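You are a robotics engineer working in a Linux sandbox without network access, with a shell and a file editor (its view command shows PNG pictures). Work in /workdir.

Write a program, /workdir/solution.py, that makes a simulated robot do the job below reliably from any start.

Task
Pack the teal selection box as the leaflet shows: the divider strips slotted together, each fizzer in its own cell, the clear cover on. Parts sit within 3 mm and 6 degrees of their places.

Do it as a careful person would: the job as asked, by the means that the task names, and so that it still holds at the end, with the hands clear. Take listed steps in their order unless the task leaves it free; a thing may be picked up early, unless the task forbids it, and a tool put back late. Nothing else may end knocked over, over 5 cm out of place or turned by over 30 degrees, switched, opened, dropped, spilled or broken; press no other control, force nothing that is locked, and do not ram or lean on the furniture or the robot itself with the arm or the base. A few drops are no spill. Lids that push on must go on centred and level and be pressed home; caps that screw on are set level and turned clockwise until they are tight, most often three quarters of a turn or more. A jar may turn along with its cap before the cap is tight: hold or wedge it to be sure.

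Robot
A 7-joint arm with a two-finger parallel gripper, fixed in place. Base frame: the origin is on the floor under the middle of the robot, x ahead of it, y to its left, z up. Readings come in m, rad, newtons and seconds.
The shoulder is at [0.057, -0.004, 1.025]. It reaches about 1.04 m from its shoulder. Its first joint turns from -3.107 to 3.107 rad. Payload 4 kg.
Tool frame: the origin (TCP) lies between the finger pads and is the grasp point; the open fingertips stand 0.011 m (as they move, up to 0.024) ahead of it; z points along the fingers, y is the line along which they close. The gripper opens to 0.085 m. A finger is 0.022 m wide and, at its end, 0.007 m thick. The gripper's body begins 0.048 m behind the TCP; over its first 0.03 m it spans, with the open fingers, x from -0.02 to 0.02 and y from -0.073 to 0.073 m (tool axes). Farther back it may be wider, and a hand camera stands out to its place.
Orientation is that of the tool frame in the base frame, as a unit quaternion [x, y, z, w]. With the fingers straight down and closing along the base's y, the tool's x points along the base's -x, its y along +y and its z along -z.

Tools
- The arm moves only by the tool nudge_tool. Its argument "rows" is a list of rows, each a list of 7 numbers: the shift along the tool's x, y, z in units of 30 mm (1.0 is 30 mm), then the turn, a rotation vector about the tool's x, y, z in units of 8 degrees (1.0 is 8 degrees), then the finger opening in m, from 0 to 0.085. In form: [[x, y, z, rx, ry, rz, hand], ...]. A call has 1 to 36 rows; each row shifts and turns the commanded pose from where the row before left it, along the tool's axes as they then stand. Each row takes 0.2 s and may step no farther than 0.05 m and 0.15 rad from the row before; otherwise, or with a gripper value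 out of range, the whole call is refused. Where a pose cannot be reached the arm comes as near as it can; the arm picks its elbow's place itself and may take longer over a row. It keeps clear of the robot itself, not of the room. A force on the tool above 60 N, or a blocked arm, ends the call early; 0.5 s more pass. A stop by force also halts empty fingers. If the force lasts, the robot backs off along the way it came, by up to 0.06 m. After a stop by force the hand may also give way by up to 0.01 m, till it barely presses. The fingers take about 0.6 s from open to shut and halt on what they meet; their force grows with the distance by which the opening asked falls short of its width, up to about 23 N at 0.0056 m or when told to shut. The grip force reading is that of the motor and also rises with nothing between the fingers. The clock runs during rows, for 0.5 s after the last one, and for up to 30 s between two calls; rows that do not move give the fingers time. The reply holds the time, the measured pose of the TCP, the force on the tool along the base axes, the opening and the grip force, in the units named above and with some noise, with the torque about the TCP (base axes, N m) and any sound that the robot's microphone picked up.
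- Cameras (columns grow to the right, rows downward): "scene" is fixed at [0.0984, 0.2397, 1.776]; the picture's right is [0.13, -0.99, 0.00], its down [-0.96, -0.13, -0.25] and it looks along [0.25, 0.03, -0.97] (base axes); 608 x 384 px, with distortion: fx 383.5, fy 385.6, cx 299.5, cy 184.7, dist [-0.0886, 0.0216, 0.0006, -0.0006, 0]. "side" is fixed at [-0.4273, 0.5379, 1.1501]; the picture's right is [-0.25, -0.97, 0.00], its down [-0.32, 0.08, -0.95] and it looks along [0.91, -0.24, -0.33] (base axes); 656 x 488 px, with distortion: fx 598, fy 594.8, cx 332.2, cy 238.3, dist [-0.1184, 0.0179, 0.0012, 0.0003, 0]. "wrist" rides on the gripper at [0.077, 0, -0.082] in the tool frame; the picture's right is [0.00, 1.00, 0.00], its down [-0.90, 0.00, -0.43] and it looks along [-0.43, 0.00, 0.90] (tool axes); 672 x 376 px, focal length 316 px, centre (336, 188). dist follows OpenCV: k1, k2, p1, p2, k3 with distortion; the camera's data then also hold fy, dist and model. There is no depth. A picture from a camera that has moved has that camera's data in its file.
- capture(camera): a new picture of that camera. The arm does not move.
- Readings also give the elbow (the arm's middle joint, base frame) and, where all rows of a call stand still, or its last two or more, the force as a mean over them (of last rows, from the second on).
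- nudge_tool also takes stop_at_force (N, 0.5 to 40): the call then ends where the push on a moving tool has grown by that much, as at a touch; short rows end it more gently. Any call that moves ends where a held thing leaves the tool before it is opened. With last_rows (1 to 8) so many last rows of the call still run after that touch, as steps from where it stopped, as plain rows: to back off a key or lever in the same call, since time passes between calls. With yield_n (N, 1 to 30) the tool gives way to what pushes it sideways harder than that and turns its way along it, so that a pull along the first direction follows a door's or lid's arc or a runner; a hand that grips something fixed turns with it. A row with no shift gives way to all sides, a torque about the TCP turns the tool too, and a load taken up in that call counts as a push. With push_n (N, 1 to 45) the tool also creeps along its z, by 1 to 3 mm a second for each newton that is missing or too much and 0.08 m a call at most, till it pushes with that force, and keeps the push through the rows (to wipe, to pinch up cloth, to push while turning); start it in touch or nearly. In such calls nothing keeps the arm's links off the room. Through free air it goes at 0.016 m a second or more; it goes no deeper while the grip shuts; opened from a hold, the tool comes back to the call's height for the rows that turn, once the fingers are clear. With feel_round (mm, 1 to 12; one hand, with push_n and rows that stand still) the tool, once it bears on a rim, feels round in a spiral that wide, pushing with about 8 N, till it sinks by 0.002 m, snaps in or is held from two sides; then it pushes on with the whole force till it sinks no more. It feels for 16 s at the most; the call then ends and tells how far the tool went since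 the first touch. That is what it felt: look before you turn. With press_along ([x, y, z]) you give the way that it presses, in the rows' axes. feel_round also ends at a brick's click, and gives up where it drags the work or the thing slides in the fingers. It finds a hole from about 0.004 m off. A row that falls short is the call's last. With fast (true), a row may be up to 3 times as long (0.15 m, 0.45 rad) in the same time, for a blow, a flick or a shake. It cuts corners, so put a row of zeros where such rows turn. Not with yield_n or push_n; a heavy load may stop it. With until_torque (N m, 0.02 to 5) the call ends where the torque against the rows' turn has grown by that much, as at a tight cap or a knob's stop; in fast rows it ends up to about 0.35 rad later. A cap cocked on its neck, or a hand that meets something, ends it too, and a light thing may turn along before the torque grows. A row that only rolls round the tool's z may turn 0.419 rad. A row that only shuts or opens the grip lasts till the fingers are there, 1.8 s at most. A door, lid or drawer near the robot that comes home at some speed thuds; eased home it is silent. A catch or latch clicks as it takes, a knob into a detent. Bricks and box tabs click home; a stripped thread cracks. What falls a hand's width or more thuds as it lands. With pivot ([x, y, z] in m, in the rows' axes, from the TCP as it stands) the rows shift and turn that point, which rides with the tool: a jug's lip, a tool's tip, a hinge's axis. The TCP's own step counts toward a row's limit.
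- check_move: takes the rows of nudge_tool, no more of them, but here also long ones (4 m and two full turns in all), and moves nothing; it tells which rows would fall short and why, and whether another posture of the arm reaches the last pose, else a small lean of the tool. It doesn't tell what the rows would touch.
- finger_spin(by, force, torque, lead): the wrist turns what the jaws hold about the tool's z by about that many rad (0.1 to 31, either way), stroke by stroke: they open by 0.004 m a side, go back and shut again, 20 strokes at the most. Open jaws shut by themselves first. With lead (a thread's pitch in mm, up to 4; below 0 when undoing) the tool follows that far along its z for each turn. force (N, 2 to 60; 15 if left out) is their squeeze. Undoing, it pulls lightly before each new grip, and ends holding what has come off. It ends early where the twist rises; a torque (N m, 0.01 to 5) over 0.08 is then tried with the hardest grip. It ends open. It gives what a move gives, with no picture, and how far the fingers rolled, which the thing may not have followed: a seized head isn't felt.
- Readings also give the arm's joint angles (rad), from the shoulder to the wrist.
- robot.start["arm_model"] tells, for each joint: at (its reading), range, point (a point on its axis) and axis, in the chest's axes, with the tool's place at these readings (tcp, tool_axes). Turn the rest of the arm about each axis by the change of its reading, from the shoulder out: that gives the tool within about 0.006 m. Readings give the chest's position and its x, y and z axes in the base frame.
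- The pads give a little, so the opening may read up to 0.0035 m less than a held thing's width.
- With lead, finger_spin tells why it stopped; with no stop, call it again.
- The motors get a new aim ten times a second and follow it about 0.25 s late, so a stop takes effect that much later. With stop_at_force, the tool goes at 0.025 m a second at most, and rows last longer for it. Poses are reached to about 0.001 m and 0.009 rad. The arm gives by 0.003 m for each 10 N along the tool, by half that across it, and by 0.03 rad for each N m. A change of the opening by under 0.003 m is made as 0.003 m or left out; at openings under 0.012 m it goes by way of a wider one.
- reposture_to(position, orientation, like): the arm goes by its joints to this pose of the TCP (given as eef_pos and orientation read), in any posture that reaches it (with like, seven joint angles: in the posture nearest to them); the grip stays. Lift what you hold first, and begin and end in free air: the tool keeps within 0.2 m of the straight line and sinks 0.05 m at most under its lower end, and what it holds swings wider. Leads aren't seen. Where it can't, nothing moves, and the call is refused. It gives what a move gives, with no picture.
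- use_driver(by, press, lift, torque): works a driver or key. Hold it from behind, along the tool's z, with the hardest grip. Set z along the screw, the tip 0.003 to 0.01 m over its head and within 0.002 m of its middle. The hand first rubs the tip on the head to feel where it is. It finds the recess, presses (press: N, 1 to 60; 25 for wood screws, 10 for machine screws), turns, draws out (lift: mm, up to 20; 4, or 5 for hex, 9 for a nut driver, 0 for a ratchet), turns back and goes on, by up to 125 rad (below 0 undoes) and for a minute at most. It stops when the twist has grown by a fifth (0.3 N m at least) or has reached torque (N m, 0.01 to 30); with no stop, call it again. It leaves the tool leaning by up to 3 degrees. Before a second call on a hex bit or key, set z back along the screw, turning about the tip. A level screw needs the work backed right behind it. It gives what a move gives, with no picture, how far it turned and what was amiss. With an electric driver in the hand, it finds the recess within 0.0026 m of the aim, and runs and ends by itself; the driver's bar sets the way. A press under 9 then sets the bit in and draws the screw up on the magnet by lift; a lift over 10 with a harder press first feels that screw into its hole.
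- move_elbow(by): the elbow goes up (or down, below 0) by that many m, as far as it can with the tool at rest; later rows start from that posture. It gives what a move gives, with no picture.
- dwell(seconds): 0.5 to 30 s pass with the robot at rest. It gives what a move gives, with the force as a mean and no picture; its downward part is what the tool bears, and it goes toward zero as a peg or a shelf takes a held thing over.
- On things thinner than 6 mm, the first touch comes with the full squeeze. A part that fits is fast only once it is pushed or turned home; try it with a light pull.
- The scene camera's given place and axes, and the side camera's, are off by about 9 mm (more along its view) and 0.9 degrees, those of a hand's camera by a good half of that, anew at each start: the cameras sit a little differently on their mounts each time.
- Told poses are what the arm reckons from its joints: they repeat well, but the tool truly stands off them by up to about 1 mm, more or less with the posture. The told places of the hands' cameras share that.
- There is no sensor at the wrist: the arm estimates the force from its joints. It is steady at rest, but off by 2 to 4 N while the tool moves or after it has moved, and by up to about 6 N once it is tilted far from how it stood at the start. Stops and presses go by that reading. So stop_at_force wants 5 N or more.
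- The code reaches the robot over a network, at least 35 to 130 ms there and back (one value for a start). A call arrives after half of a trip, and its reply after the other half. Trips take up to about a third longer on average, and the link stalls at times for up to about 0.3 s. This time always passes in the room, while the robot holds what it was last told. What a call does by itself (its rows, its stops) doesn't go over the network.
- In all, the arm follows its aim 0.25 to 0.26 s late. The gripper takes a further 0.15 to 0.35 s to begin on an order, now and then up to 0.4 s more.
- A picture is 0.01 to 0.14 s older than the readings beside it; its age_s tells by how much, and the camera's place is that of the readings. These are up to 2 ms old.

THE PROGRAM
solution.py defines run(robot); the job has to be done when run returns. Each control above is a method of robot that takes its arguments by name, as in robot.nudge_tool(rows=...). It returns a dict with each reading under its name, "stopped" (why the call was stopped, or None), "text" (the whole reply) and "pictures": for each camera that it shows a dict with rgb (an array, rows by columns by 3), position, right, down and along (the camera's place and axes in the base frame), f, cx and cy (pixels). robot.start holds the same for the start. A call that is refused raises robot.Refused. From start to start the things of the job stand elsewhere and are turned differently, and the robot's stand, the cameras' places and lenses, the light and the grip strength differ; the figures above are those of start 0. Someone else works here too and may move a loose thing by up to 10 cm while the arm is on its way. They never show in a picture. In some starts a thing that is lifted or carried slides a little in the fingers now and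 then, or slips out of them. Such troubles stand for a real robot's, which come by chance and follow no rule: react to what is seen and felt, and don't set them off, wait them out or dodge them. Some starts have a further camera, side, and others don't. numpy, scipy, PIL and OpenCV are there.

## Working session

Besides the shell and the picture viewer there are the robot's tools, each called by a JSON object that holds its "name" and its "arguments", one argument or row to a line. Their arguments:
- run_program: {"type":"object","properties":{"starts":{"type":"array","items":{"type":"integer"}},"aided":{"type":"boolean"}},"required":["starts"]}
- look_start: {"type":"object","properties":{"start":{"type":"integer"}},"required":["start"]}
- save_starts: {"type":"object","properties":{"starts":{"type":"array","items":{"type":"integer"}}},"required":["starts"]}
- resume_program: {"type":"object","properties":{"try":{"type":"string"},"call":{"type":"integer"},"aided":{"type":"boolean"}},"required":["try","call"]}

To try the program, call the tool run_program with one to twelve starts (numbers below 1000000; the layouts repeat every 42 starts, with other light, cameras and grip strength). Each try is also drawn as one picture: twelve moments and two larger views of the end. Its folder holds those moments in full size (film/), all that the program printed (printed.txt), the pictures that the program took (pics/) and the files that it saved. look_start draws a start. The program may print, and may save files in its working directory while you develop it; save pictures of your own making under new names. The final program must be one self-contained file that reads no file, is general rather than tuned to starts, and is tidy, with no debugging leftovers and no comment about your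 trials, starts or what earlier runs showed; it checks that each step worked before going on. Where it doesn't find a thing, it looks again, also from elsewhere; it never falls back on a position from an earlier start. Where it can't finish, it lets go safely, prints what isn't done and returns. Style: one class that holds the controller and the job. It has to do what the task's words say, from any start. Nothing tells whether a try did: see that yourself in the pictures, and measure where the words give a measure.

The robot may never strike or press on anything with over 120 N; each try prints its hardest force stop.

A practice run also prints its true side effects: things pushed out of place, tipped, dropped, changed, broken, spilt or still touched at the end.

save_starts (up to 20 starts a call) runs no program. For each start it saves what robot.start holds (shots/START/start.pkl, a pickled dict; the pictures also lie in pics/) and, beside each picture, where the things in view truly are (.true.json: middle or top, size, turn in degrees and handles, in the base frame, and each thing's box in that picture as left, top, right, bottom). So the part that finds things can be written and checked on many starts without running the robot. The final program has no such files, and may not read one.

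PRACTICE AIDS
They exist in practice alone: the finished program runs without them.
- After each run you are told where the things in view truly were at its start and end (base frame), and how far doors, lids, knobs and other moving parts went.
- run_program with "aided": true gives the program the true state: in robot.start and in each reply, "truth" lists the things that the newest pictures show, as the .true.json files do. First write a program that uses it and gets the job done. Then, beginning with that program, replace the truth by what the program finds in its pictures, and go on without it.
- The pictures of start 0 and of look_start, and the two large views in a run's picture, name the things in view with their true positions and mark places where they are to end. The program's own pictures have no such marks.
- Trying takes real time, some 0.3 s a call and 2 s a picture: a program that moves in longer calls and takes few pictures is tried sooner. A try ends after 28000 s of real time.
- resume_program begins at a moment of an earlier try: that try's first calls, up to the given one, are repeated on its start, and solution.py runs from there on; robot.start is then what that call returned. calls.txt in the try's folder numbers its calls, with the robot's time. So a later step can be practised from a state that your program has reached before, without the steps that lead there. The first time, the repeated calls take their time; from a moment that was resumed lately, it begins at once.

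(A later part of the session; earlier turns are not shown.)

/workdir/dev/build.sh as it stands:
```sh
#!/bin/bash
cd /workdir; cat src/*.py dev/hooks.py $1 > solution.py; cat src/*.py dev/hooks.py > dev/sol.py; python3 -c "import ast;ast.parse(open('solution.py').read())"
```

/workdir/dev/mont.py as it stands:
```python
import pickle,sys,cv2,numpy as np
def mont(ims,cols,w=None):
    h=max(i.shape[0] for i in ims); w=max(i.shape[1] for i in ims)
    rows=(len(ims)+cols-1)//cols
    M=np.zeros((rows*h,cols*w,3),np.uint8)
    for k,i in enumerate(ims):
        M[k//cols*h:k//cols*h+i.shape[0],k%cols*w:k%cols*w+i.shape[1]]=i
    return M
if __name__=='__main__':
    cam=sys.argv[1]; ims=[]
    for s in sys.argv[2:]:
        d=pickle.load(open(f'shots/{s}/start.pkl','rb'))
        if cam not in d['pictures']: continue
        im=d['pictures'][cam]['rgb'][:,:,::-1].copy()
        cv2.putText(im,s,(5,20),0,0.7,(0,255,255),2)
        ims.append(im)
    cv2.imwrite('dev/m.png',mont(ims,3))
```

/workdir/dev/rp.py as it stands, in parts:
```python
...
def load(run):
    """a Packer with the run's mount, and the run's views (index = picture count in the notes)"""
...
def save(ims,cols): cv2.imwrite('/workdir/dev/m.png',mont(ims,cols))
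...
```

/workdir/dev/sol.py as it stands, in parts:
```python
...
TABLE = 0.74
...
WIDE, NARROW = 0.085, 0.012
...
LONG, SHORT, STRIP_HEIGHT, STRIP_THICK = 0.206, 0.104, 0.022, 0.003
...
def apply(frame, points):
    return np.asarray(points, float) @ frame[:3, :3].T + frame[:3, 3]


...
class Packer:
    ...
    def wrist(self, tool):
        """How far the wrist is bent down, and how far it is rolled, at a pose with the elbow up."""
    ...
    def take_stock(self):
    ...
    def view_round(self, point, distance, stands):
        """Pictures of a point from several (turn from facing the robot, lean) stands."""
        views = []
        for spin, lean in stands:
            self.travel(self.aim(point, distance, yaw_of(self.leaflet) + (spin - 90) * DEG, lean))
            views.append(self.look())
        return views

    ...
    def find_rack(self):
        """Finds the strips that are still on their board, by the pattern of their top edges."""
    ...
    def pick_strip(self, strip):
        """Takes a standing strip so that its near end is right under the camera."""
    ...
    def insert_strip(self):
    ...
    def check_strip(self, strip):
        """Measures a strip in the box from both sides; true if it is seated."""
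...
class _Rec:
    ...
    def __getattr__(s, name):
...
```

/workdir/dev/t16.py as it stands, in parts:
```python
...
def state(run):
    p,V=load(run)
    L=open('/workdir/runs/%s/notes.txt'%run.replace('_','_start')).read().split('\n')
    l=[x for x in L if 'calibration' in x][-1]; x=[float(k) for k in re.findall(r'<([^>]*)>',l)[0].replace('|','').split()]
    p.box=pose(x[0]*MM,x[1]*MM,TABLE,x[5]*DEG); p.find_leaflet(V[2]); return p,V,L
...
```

View /workdir/dev/m.png

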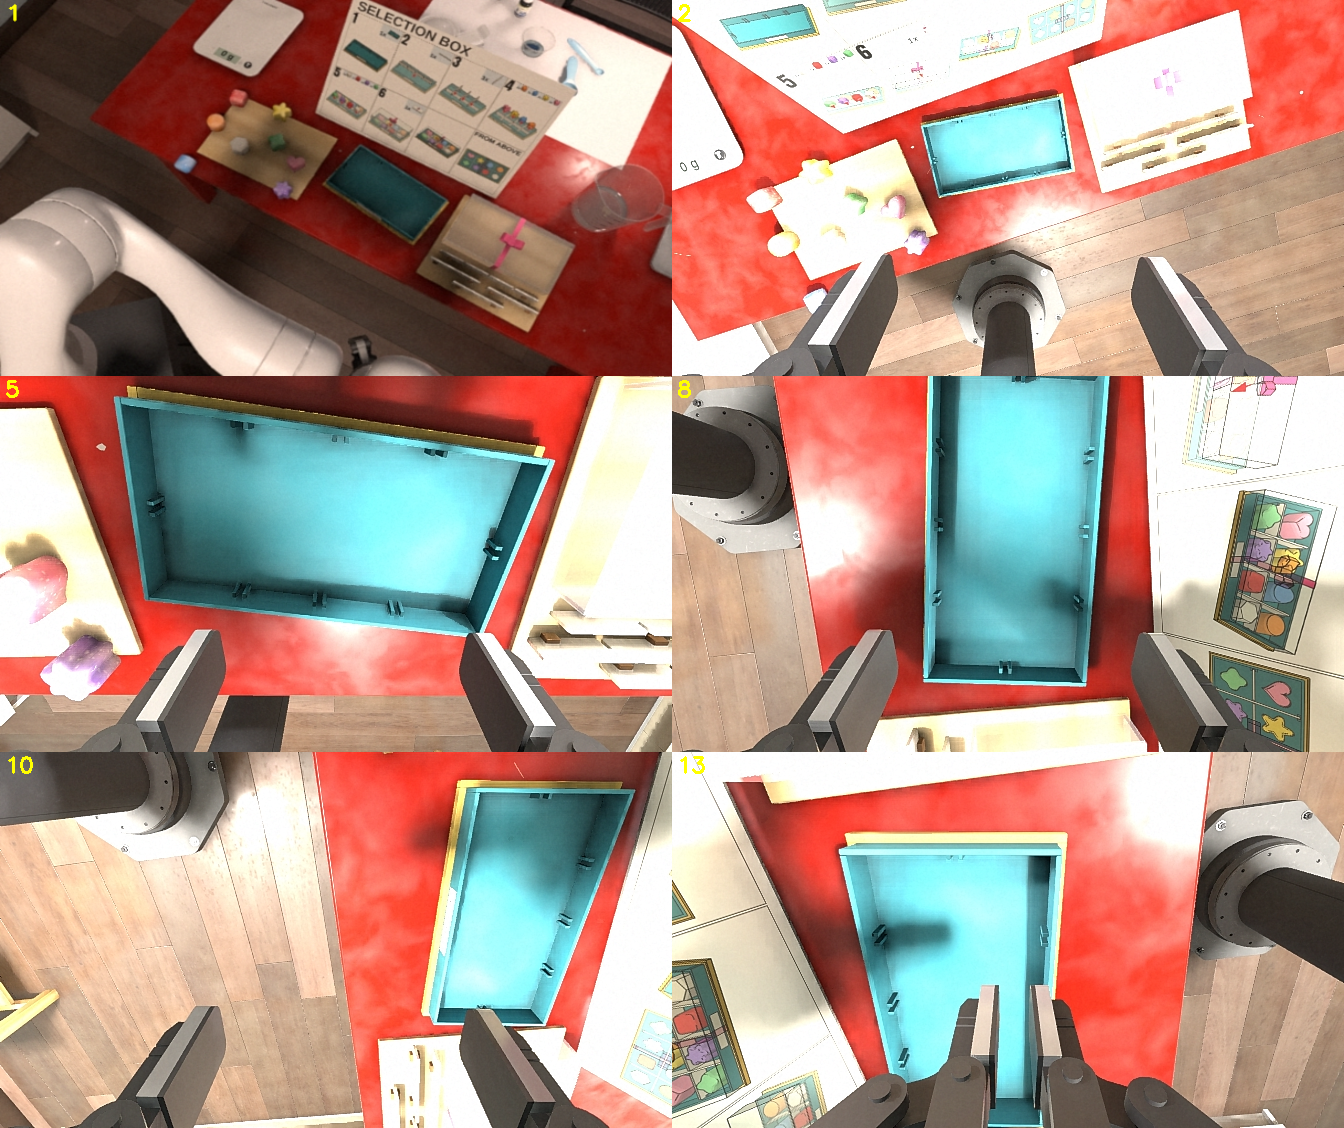

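```bash
cd /workdir/dev; cat > t18.py <<'E'
from rp import *
import os
rows=[]
for d in sorted(glob.glob('/workdir/runs/01[1246]_*')):
    run=d.split('/')[-1].replace('start','')
    w=cv2.imread(d+'/pics/000_wrist.png').astype(float); fs=[f for f in sorted(glob.glob(d+'/pics/*wrist.png')) if '/000_' not in f]
    s=cv2.imread(fs[0]).astype(float)
    red=(s[...,2]>2.5*s[...,1])&(s[...,2]>40)
    print(run,'start mean %.0f p50 %.0f p95 %.0f p99 %.0f'%(w.mean(),*np.percentile(w.mean(2),(50,95,99))),'| survey mean %.0f sat %.3f red %.0f'%(s.mean(),(s.min(2)>245).mean(),np.median(s[...,2][red])))
E
python3 t18.py; python3 - <<'E'
import sys; sys.path.insert(0,'/workdir/dev')
from rp import *
ims=[cv2.resize(cv2.imread('/workdir/runs/%s/pics/000_wrist.png'%r),None,fx=.5,fy=.5) for r in ('016_start92','011_start8','016_start88','011_start4','016_start109','014_start67','016_start85','016_start90')]
save(ims,4)
E
```

```text
011_10 start mean 102 p50 83 p95 220 p99 243 | survey mean 105 sat 0.001 red 163
011_22 start mean 105 p50 87 p95 212 p99 252 | survey mean 97 sat 0.000 red 139
011_25 start mean 90 p50 67 p95 204 p99 230 | survey mean 98 sat 0.001 red 138
011_4 start mean 72 p50 53 p95 168 p99 181 | survey mean 75 sat 0.000 red 109
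011_8 start mean 112 p50 102 p95 252 p99 255 | survey mean 114 sat 0.027 red 170
011_9 start mean 95 p50 78 p95 210 p99 226 | survey mean 103 sat 0.003 red 143
012_0 start mean 111 p50 87 p95 240 p99 252 | survey mean 106 sat 0.001 red 144
012_1 start mean 73 p50 55 p95 159 p99 192 | survey mean 83 sat 0.000 red 119
012_25 start mean 90 p50 67 p95 204 p99 230 | survey mean 98 sat 0.001 red 138
012_3 start mean 79 p50 64 p95 171 p99 217 | survey mean 85 sat 0.001 red 125
014_42 start mean 99 p50 75 p95 219 p99 234 | survey mean 96 sat 0.002 red 124
014_43 start mean 73 p50 54 p95 160 p99 170 | survey mean 71 sat 0.000 red 103
014_45 start mean 87 p50 72 p95 208 p99 224 | survey mean 100 sat 0.000 red 157
014_46 start mean 98 p50 74 p95 224 p99 242 | survey mean 96 sat 0.003 red 128
014_51 start mean 96 p50 81 p95 233 p99 251 | survey mean 122 sat 0.073 red 161
014_52 start mean 115 p50 103 p95 253 p99 255 | survey mean 104 sat 0.000 red 152
014_66 start mean 86 p50 70 p95 222 p99 252 | survey mean 108 sat 0.049 red 147
014_67 start mean 97 p50 81 p95 220 p99 251 | survey mean 107 sat 0.004 red 158
016_109 start mean 78 p50 57 p95 177 p99 191 | survey mean 78 sat 0.001 red 109
016_85 start mean 97 p50 73 p95 205 p99 223 | survey mean 93 sat 0.000 red 134
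016_87 start mean 99 p50 74 p95 228 p99 247 | survey mean 93 sat 0.000 red 133
016_88 start mean 99 p50 83 p95 233 p99 245 | survey mean 95 sat 0.000 red 116
016_89 start mean 79 p50 64 p95 171 p99 207 | survey mean 77 sat 0.000 red 111
016_90 start mean 90 p50 75 p95 218 p99 246 | survey mean 109 sat 0.047 red 155
016_91 start mean 99 p50 87 p95 191 p99 252 | survey mean 105 sat 0.000 red 145
016_92 start mean 192 p50 196 p95 255 p99 255 | survey mean 184 sat 0.273 red 254
016_93 start mean 109 p50 84 p95 233 p99 246 | survey mean 116 sat 0.043 red 166
016_94 start mean 92 p50 76 p95 190 p99 239 | survey mean 87 sat 0.000 red 138
016_95 start mean 113 p50 88 p95 236 p99 253 | survey mean 106 sat 0.001 red 144
016_97 start mean 88 p50 69 p95 201 p99 220 | survey mean 86 sat 0.000 red 121
```

View /workdir/dev/m.png

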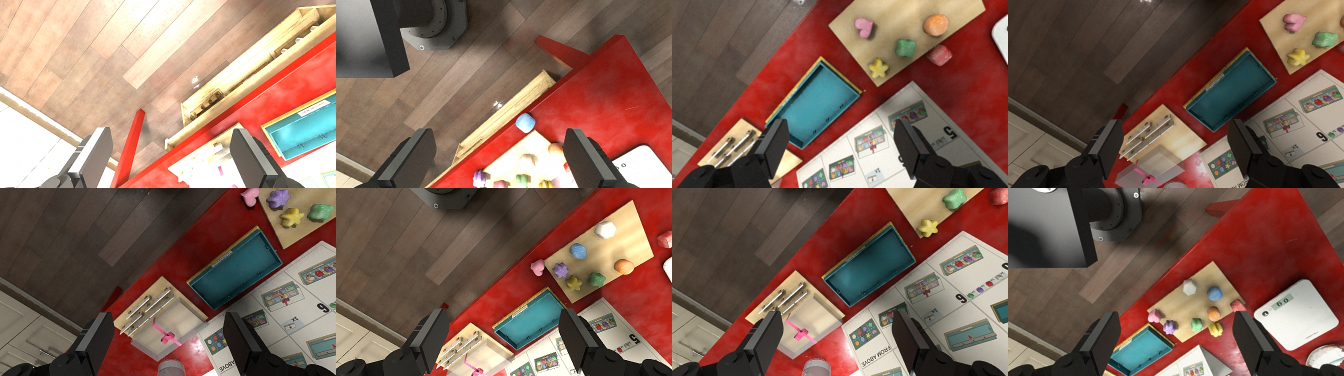

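{"name": "save_starts", "arguments": {
  "starts": [1000,1001,1002,1003,1004,1005,1006,1007,1008,1009,1010,1011,1012,1013,1014,1015,1016,1017,1018,1019]
}}

```text
shots/1000: start.pkl, pics/000_scene.true.json, pics/000_wrist.true.json, pics/000_side.true.json
shots/1001: start.pkl, pics/000_scene.true.json, pics/000_wrist.true.json, pics/000_side.true.json
shots/1002: start.pkl, pics/000_scene.true.json, pics/000_wrist.true.json, pics/000_side.true.json
shots/1003: start.pkl, pics/000_scene.true.json, pics/000_wrist.true.json, pics/000_side.true.json
shots/1004: start.pkl, pics/000_scene.true.json, pics/000_wrist.true.json, pics/000_side.true.json
shots/1005: start.pkl, pics/000_scene.true.json, pics/000_wrist.true.json, pics/000_side.true.json
shots/1006: start.pkl, pics/000_scene.true.json, pics/000_wrist.true.json, pics/000_side.true.json
shots/1007: start.pkl, pics/000_scene.true.json, pics/000_wrist.true.json, pics/000_side.true.json
shots/1008: start.pkl, pics/000_scene.true.json, pics/000_wrist.true.json, pics/000_side.true.json
shots/1009: start.pkl, pics/000_scene.true.json, pics/000_wrist.true.json, pics/000_side.true.json
shots/1010: start.pkl, pics/000_scene.true.json, pics/000_wrist.true.json, pics/000_side.true.json
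shots/1011: start.pkl, pics/000_scene.true.json, pics/000_wrist.true.json, pics/000_side.true.json
shots/1012: start.pkl, pics/000_scene.true.json, pics/000_wrist.true.json, pics/000_side.true.json
shots/1013: start.pkl, pics/000_scene.true.json, pics/000_wrist.true.json, pics/000_side.true.json
shots/1014: start.pkl, pics/000_scene.true.json, pics/000_wrist.true.json, pics/000_side.true.json
shots/1015: start.pkl, pics/000_scene.true.json, pics/000_wrist.true.json, pics/000_side.true.json
shots/1016: start.pkl, pics/000_scene.true.json, pics/000_wrist.true.json, pics/000_side.true.json
shots/1017: start.pkl, pics/000_scene.true.json, pics/000_wrist.true.json, pics/000_side.true.json
shots/1018: start.pkl, pics/000_scene.true.json, pics/000_wrist.true.json, pics/000_side.true.json
shots/1019: start.pkl, pics/000_scene.true.json, pics/000_wrist.true.json, pics/000_side.true.json
```

{"name": "save_starts", "arguments": {
  "starts": [1020,1021,1022,1023,1024,1025,1026,1027,1028,1029,1030,1031,1032,1033,1034,1035,1036,1037,1038,1039]
}}

```text
shots/1020: start.pkl, pics/000_scene.true.json, pics/000_wrist.true.json, pics/000_side.true.json
shots/1021: start.pkl, pics/000_scene.true.json, pics/000_wrist.true.json, pics/000_side.true.json
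shots/1022: start.pkl, pics/000_scene.true.json, pics/000_wrist.true.json, pics/000_side.true.json
shots/1023: start.pkl, pics/000_scene.true.json, pics/000_wrist.true.json, pics/000_side.true.json
shots/1024: start.pkl, pics/000_scene.true.json, pics/000_wrist.true.json, pics/000_side.true.json
shots/1025: start.pkl, pics/000_scene.true.json, pics/000_wrist.true.json, pics/000_side.true.json
shots/1026: start.pkl, pics/000_scene.true.json, pics/000_wrist.true.json, pics/000_side.true.json
shots/1027: start.pkl, pics/000_scene.true.json, pics/000_wrist.true.json, pics/000_side.true.json
shots/1028: start.pkl, pics/000_scene.true.json, pics/000_wrist.true.json, pics/000_side.true.json
shots/1029: start.pkl, pics/000_scene.true.json, pics/000_wrist.true.json, pics/000_side.true.json
shots/1030: start.pkl, pics/000_scene.true.json, pics/000_wrist.true.json, pics/000_side.true.json
shots/1031: start.pkl, pics/000_scene.true.json, pics/000_wrist.true.json, pics/000_side.true.json
shots/1032: start.pkl, pics/000_scene.true.json, pics/000_wrist.true.json, pics/000_side.true.json
shots/1033: start.pkl, pics/000_scene.true.json, pics/000_wrist.true.json, pics/000_side.true.json
shots/1034: start.pkl, pics/000_scene.true.json, pics/000_wrist.true.json, pics/000_side.true.json
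shots/1035: start.pkl, pics/000_scene.true.json, pics/000_wrist.true.json, pics/000_side.true.json
shots/1036: start.pkl, pics/000_scene.true.json, pics/000_wrist.true.json, pics/000_side.true.json
shots/1037: start.pkl, pics/000_scene.true.json, pics/000_wrist.true.json, pics/000_side.true.json
shots/1038: start.pkl, pics/000_scene.true.json, pics/000_wrist.true.json, pics/000_side.true.json
shots/1039: start.pkl, pics/000_scene.true.json, pics/000_wrist.true.json, pics/000_side.true.json
```

{"name": "save_starts", "arguments": {
  "starts": [1040,1041,1042,1043,1044,1045,1046,1047,1048,1049,1050,1051,1052,1053,1054,1055,1056,1057,1058,1059]
}}

```text
shots/1040: start.pkl, pics/000_scene.true.json, pics/000_wrist.true.json, pics/000_side.true.json
shots/1041: start.pkl, pics/000_scene.true.json, pics/000_wrist.true.json, pics/000_side.true.json
shots/1042: start.pkl, pics/000_scene.true.json, pics/000_wrist.true.json, pics/000_side.true.json
shots/1043: start.pkl, pics/000_scene.true.json, pics/000_wrist.true.json, pics/000_side.true.json
shots/1044: start.pkl, pics/000_scene.true.json, pics/000_wrist.true.json, pics/000_side.true.json
shots/1045: start.pkl, pics/000_scene.true.json, pics/000_wrist.true.json, pics/000_side.true.json
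shots/1046: start.pkl, pics/000_scene.true.json, pics/000_wrist.true.json, pics/000_side.true.json
shots/1047: start.pkl, pics/000_scene.true.json, pics/000_wrist.true.json, pics/000_side.true.json
shots/1048: start.pkl, pics/000_scene.true.json, pics/000_wrist.true.json, pics/000_side.true.json
shots/1049: start.pkl, pics/000_scene.true.json, pics/000_wrist.true.json, pics/000_side.true.json
shots/1050: start.pkl, pics/000_scene.true.json, pics/000_wrist.true.json, pics/000_side.true.json
shots/1051: start.pkl, pics/000_scene.true.json, pics/000_wrist.true.json, pics/000_side.true.json
shots/1052: start.pkl, pics/000_scene.true.json, pics/000_wrist.true.json, pics/000_side.true.json
shots/1053: start.pkl, pics/000_scene.true.json, pics/000_wrist.true.json, pics/000_side.true.json
shots/1054: start.pkl, pics/000_scene.true.json, pics/000_wrist.true.json, pics/000_side.true.json
shots/1055: start.pkl, pics/000_scene.true.json, pics/000_wrist.true.json, pics/000_side.true.json
shots/1056: start.pkl, pics/000_scene.true.json, pics/000_wrist.true.json, pics/000_side.true.json
shots/1057: start.pkl, pics/000_scene.true.json, pics/000_wrist.true.json, pics/000_side.true.json
shots/1058: start.pkl, pics/000_scene.true.json, pics/000_wrist.true.json, pics/000_side.true.json
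shots/1059: start.pkl, pics/000_scene.true.json, pics/000_wrist.true.json, pics/000_side.true.json
```

{"name": "save_starts", "arguments": {
  "starts": [50,134,176,218,260,302,344,386,428,470,1060,1061,1062,1063,1064,1065,1066,1067,1068,1069]
}}

```text
shots/50: start.pkl, pics/000_scene.true.json, pics/000_wrist.true.json, pics/000_side.true.json
shots/134: start.pkl, pics/000_scene.true.json, pics/000_wrist.true.json, pics/000_side.true.json
shots/176: start.pkl, pics/000_scene.true.json, pics/000_wrist.true.json, pics/000_side.true.json
shots/218: start.pkl, pics/000_scene.true.json, pics/000_wrist.true.json, pics/000_side.true.json
shots/260: start.pkl, pics/000_scene.true.json, pics/000_wrist.true.json, pics/000_side.true.json
shots/302: start.pkl, pics/000_scene.true.json, pics/000_wrist.true.json, pics/000_side.true.json
shots/344: start.pkl, pics/000_scene.true.json, pics/000_wrist.true.json, pics/000_side.true.json
shots/386: start.pkl, pics/000_scene.true.json, pics/000_wrist.true.json, pics/000_side.true.json
shots/428: start.pkl, pics/000_scene.true.json, pics/000_wrist.true.json, pics/000_side.true.json
shots/470: start.pkl, pics/000_scene.true.json, pics/000_wrist.true.json, pics/000_side.true.json
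shots/1060: start.pkl, pics/000_scene.true.json, pics/000_wrist.true.json, pics/000_side.true.json
shots/1061: start.pkl, pics/000_scene.true.json, pics/000_wrist.true.json, pics/000_side.true.json
shots/1062: start.pkl, pics/000_scene.true.json, pics/000_wrist.true.json, pics/000_side.true.json
shots/1063: start.pkl, pics/000_scene.true.json, pics/000_wrist.true.json, pics/000_side.true.json
shots/1064: start.pkl, pics/000_scene.true.json, pics/000_wrist.true.json, pics/000_side.true.json
shots/1065: start.pkl, pics/000_scene.true.json, pics/000_wrist.true.json, pics/000_side.true.json
shots/1066: start.pkl, pics/000_scene.true.json, pics/000_wrist.true.json, pics/000_side.true.json
shots/1067: start.pkl, pics/000_scene.true.json, pics/000_wrist.true.json, pics/000_side.true.json
shots/1068: start.pkl, pics/000_scene.true.json, pics/000_wrist.true.json, pics/000_side.true.json
shots/1069: start.pkl, pics/000_scene.true.json, pics/000_wrist.true.json, pics/000_side.true.json
```

```bash
cd /workdir/dev; cat > expo.py <<'E'
import glob,cv2,numpy as np,os
rows=[]
for d in glob.glob('/workdir/shots/*'):
    n=int(d.split('/')[-1]); w=cv2.imread(d+'/pics/000_wrist.png').astype(float); s=cv2.imread(d+'/pics/000_scene.png').astype(float)
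    red=(w[...,2]>2.0*w[...,1])&(w[...,2]>30); red2=(s[...,2]>2.5*s[...,1])&(s[...,2]>30)
    rows.append((np.median(w[...,2][red]) if red.sum()>500 else -1,n,n%42,w.mean(),(w.min(2)>245).mean(),np.median(s[...,2][red2]),s.mean()))
rows.sort()
print(len(rows))
for r in rows[:12]+rows[-25:]: print('red %.0f start %d layout %d mean %.0f sat %.2f | scene red %.0f mean %.0f'%r)
E
python3 expo.py
```

```text
126
red 81 start 1066 layout 16 mean 65 sat 0.00 | scene red 88 mean 73
red 83 start 7 layout 7 mean 70 sat 0.00 | scene red 110 mean 86
red 95 start 4 layout 4 mean 72 sat 0.00 | scene red 134 mean 94
red 95 start 43 layout 1 mean 73 sat 0.00 | scene red 114 mean 84
red 96 start 11 layout 11 mean 79 sat 0.00 | scene red 105 mean 88
red 96 start 1014 layout 6 mean 74 sat 0.00 | scene red 101 mean 78
red 100 start 44 layout 2 mean 81 sat 0.00 | scene red 109 mean 81
red 100 start 1032 layout 24 mean 78 sat 0.00 | scene red 86 mean 82
red 100 start 1054 layout 4 mean 77 sat 0.00 | scene red 94 mean 85
red 101 start 1 layout 1 mean 73 sat 0.00 | scene red 121 mean 91
red 101 start 1001 layout 35 mean 80 sat 0.00 | scene red 106 mean 84
red 102 start 386 layout 8 mean 81 sat 0.00 | scene red 133 mean 91
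red 158 start 1019 layout 11 mean 100 sat 0.00 | scene red 121 mean 95
red 159 start 1053 layout 3 mean 111 sat 0.05 | scene red 119 mean 88
red 160 start 1035 layout 27 mean 110 sat 0.05 | scene red 111 mean 88
red 161 start 41 layout 41 mean 103 sat 0.00 | scene red 121 mean 105
red 161 start 1055 layout 5 mean 112 sat 0.04 | scene red 135 mean 102
red 162 start 260 layout 8 mean 109 sat 0.07 | scene red 143 mean 101
red 162 start 1058 layout 8 mean 105 sat 0.02 | scene red 117 mean 88
red 162 start 1068 layout 18 mean 96 sat 0.01 | scene red 108 mean 81
red 163 start 12 layout 12 mean 100 sat 0.02 | scene red 96 mean 75
red 167 start 470 layout 8 mean 101 sat 0.00 | scene red 106 mean 80
red 167 start 1013 layout 5 mean 124 sat 0.04 | scene red 128 mean 93
red 168 start 10 layout 10 mean 102 sat 0.00 | scene red 118 mean 93
red 170 start 1048 layout 40 mean 105 sat 0.02 | scene red 119 mean 97
red 171 start 1042 layout 34 mean 107 sat 0.03 | scene red 108 mean 88
red 174 start 1004 layout 38 mean 111 sat 0.05 | scene red 138 mean 99
red 174 start 1050 layout 0 mean 118 sat 0.06 | scene red 86 mean 74
red 175 start 1062 layout 12 mean 110 sat 0.04 | scene red 109 mean 90
red 180 start 8 layout 8 mean 112 sat 0.06 | scene red 123 mean 96
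red 180 start 1007 layout 41 mean 122 sat 0.02 | scene red 111 mean 92
red 180 start 1020 layout 12 mean 108 sat 0.05 | scene red 104 mean 83
red 185 start 1003 layout 37 mean 110 sat 0.03 | scene red 96 mean 71
red 191 start 1038 layout 30 mean 116 sat 0.06 | scene red 129 mean 99
red 195 start 1052 layout 2 mean 118 sat 0.04 | scene red 116 mean 90
red 210 start 38 layout 38 mean 116 sat 0.05 | scene red 113 mean 82
red 224 start 1006 layout 40 mean 132 sat 0.04 | scene red 115 mean 92
```

```bash
cd /workdir/dev; cat > x_drop.py <<'E'

# dev only: lets one strip fall early in its carry
_rng = [None]
def _install_drop(p, which=None):
    rng = np.random.default_rng(int(abs(p.robot.start["eef_pos"][0]) * 1e4 + abs(p.robot.start["eef_pos"][1]) * 1e7))
    k, row = int(rng.integers(4)), int(rng.integers(3, 9))
    rec = p.robot; real = rec.__getattr__("nudge_tool"); state = dict(calls=0, done=False)
    def nudge(**kw):
        if p.part is p.strips[k] and not state["done"]:
            state["calls"] += 1
            if state["calls"] == 2:
                state["done"] = True
                rows = [list(r) for r in kw["rows"]][:row + 3]
                for r in rows[min(row, len(rows) - 1):]: r[6] = 0.02
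                real(rows=rows)
                out = dict(real(rows=[[0] * 7] * 2)); out["stopped"] = "emulated slip"
                p.note("EMULATED", k, row)
                return out
        return real(**kw)
    rec.nudge_tool = nudge
    return k
E
cat > x_drop1.py <<'E'
def _main(p):
    k = _install_drop(p)
    p.take_stock(); p.find_rack()
    for strip in p.strips[:k + 1]:
        p.pick_strip(strip); home = strip.frame; p.insert_strip()
        if strip is not p.strips[k]: strip.packed = p.check_strip(strip)
    p.note("STATE", p.box, p.leaflet, home, strip.frame, p.cover.frame)
    p.opening = WIDE
    point = np.r_[(strip.frame[:2, 3] + home[:2, 3]) / 2, TABLE + 0.015]
    p.view_round(point, 0.33, [(0, 0.3)])
    t = [t for t in p.robot.log[-1][2]["truth"]["things"] if "strip" in t["name"] and "board" not in t["name"]] if isinstance(p.robot.log[-1][2]["truth"], dict) else [t for t in p.robot.log[-1][2]["truth"] if "strip" in t["name"] and "board" not in t["name"]]
    others = [apply(s.frame, (0, 0, -0.011)) for s in p.strips if s is not strip]
    t = max(t, key=lambda t: min(np.linalg.norm(o - t["centre"]) + abs(len(t["name"]) - 18 - (strip.length == SHORT)) * -1 for o in others))
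    p.note("LIES", t["name"], np.array(t["centre"]) * 1e3, t["yaw"], t["tilt"])
    p.view_round(np.array(t["centre"]), 0.22, [(0, 0.35), (-70, -0.1), (70, -0.1)])
E
cat x_drop.py x_drop1.py > x_tmp.py; cd ..; dev/build.sh dev/x_tmp.py; python3 - <<'E'
import pickle,numpy as np
for s in list(range(1000,1070)):
    e=pickle.load(open('/workdir/shots/%d/start.pkl'%s,'rb'))['eef_pos']
    rng=np.random.default_rng(int(abs(e[0])*1e4+abs(e[1])*1e7)); print(s,s%42,int(rng.integers(4)),int(rng.integers(3,9)),end=' | ')
E
```

```text
1000 34 3 6 | 1001 35 0 3 | 1002 36 1 3 | 1003 37 0 6 | 1004 38 2 5 | 1005 39 0 8 | 1006 40 2 7 | 1007 41 3 7 | 1008 0 0 8 | 1009 1 3 8 | 1010 2 2 7 | 1011 3 2 8 | 1012 4 1 4 | 1013 5 3 6 | 1014 6 2 3 | 1015 7 1 3 | 1016 8 2 8 | 1017 9 3 6 | 1018 10 3 3 | 1019 11 0 4 | 1020 12 2 5 | 1021 13 0 7 | 1022 14 3 3 | 1023 15 2 5 | 1024 16 1 3 | 1025 17 2 5 | 1026 18 1 8 | 1027 19 0 5 | 1028 20 1 6 | 1029 21 3 5 | 1030 22 3 3 | 1031 23 0 3 | 1032 24 2 5 | 1033 25 0 6 | 1034 26 2 6 | 1035 27 1 6 | 1036 28 2 4 | 1037 29 1 6 | 1038 30 1 3 | 1039 31 3 4 | 1040 32 0 5 | 1041 33 1 3 | 1042 34 0 8 | 1043 35 3 8 | 1044 36 2 4 | 1045 37 3 8 | 1046 38 0 3 | 1047 39 2 8 | 1048 40 3 3 | 1049 41 2 7 | 1050 0 3 6 | 1051 1 2 8 | 1052 2 3 6 | 1053 3 1 3 | 1054 4 0 4 | 1055 5 1 7 | 1056 6 0 5 | 1057 7 2 8 | 1058 8 2 5 | 1059 9 1 3 | 1060 10 1 7 | 1061 11 3 4 | 1062 12 2 4 | 1063 13 3 6 | 1064 14 3 6 | 1065 15 0 5 | 1066 16 3 3 | 1067 17 0 3 | 1068 18 3 7 | 1069 19 1 5 | 
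```

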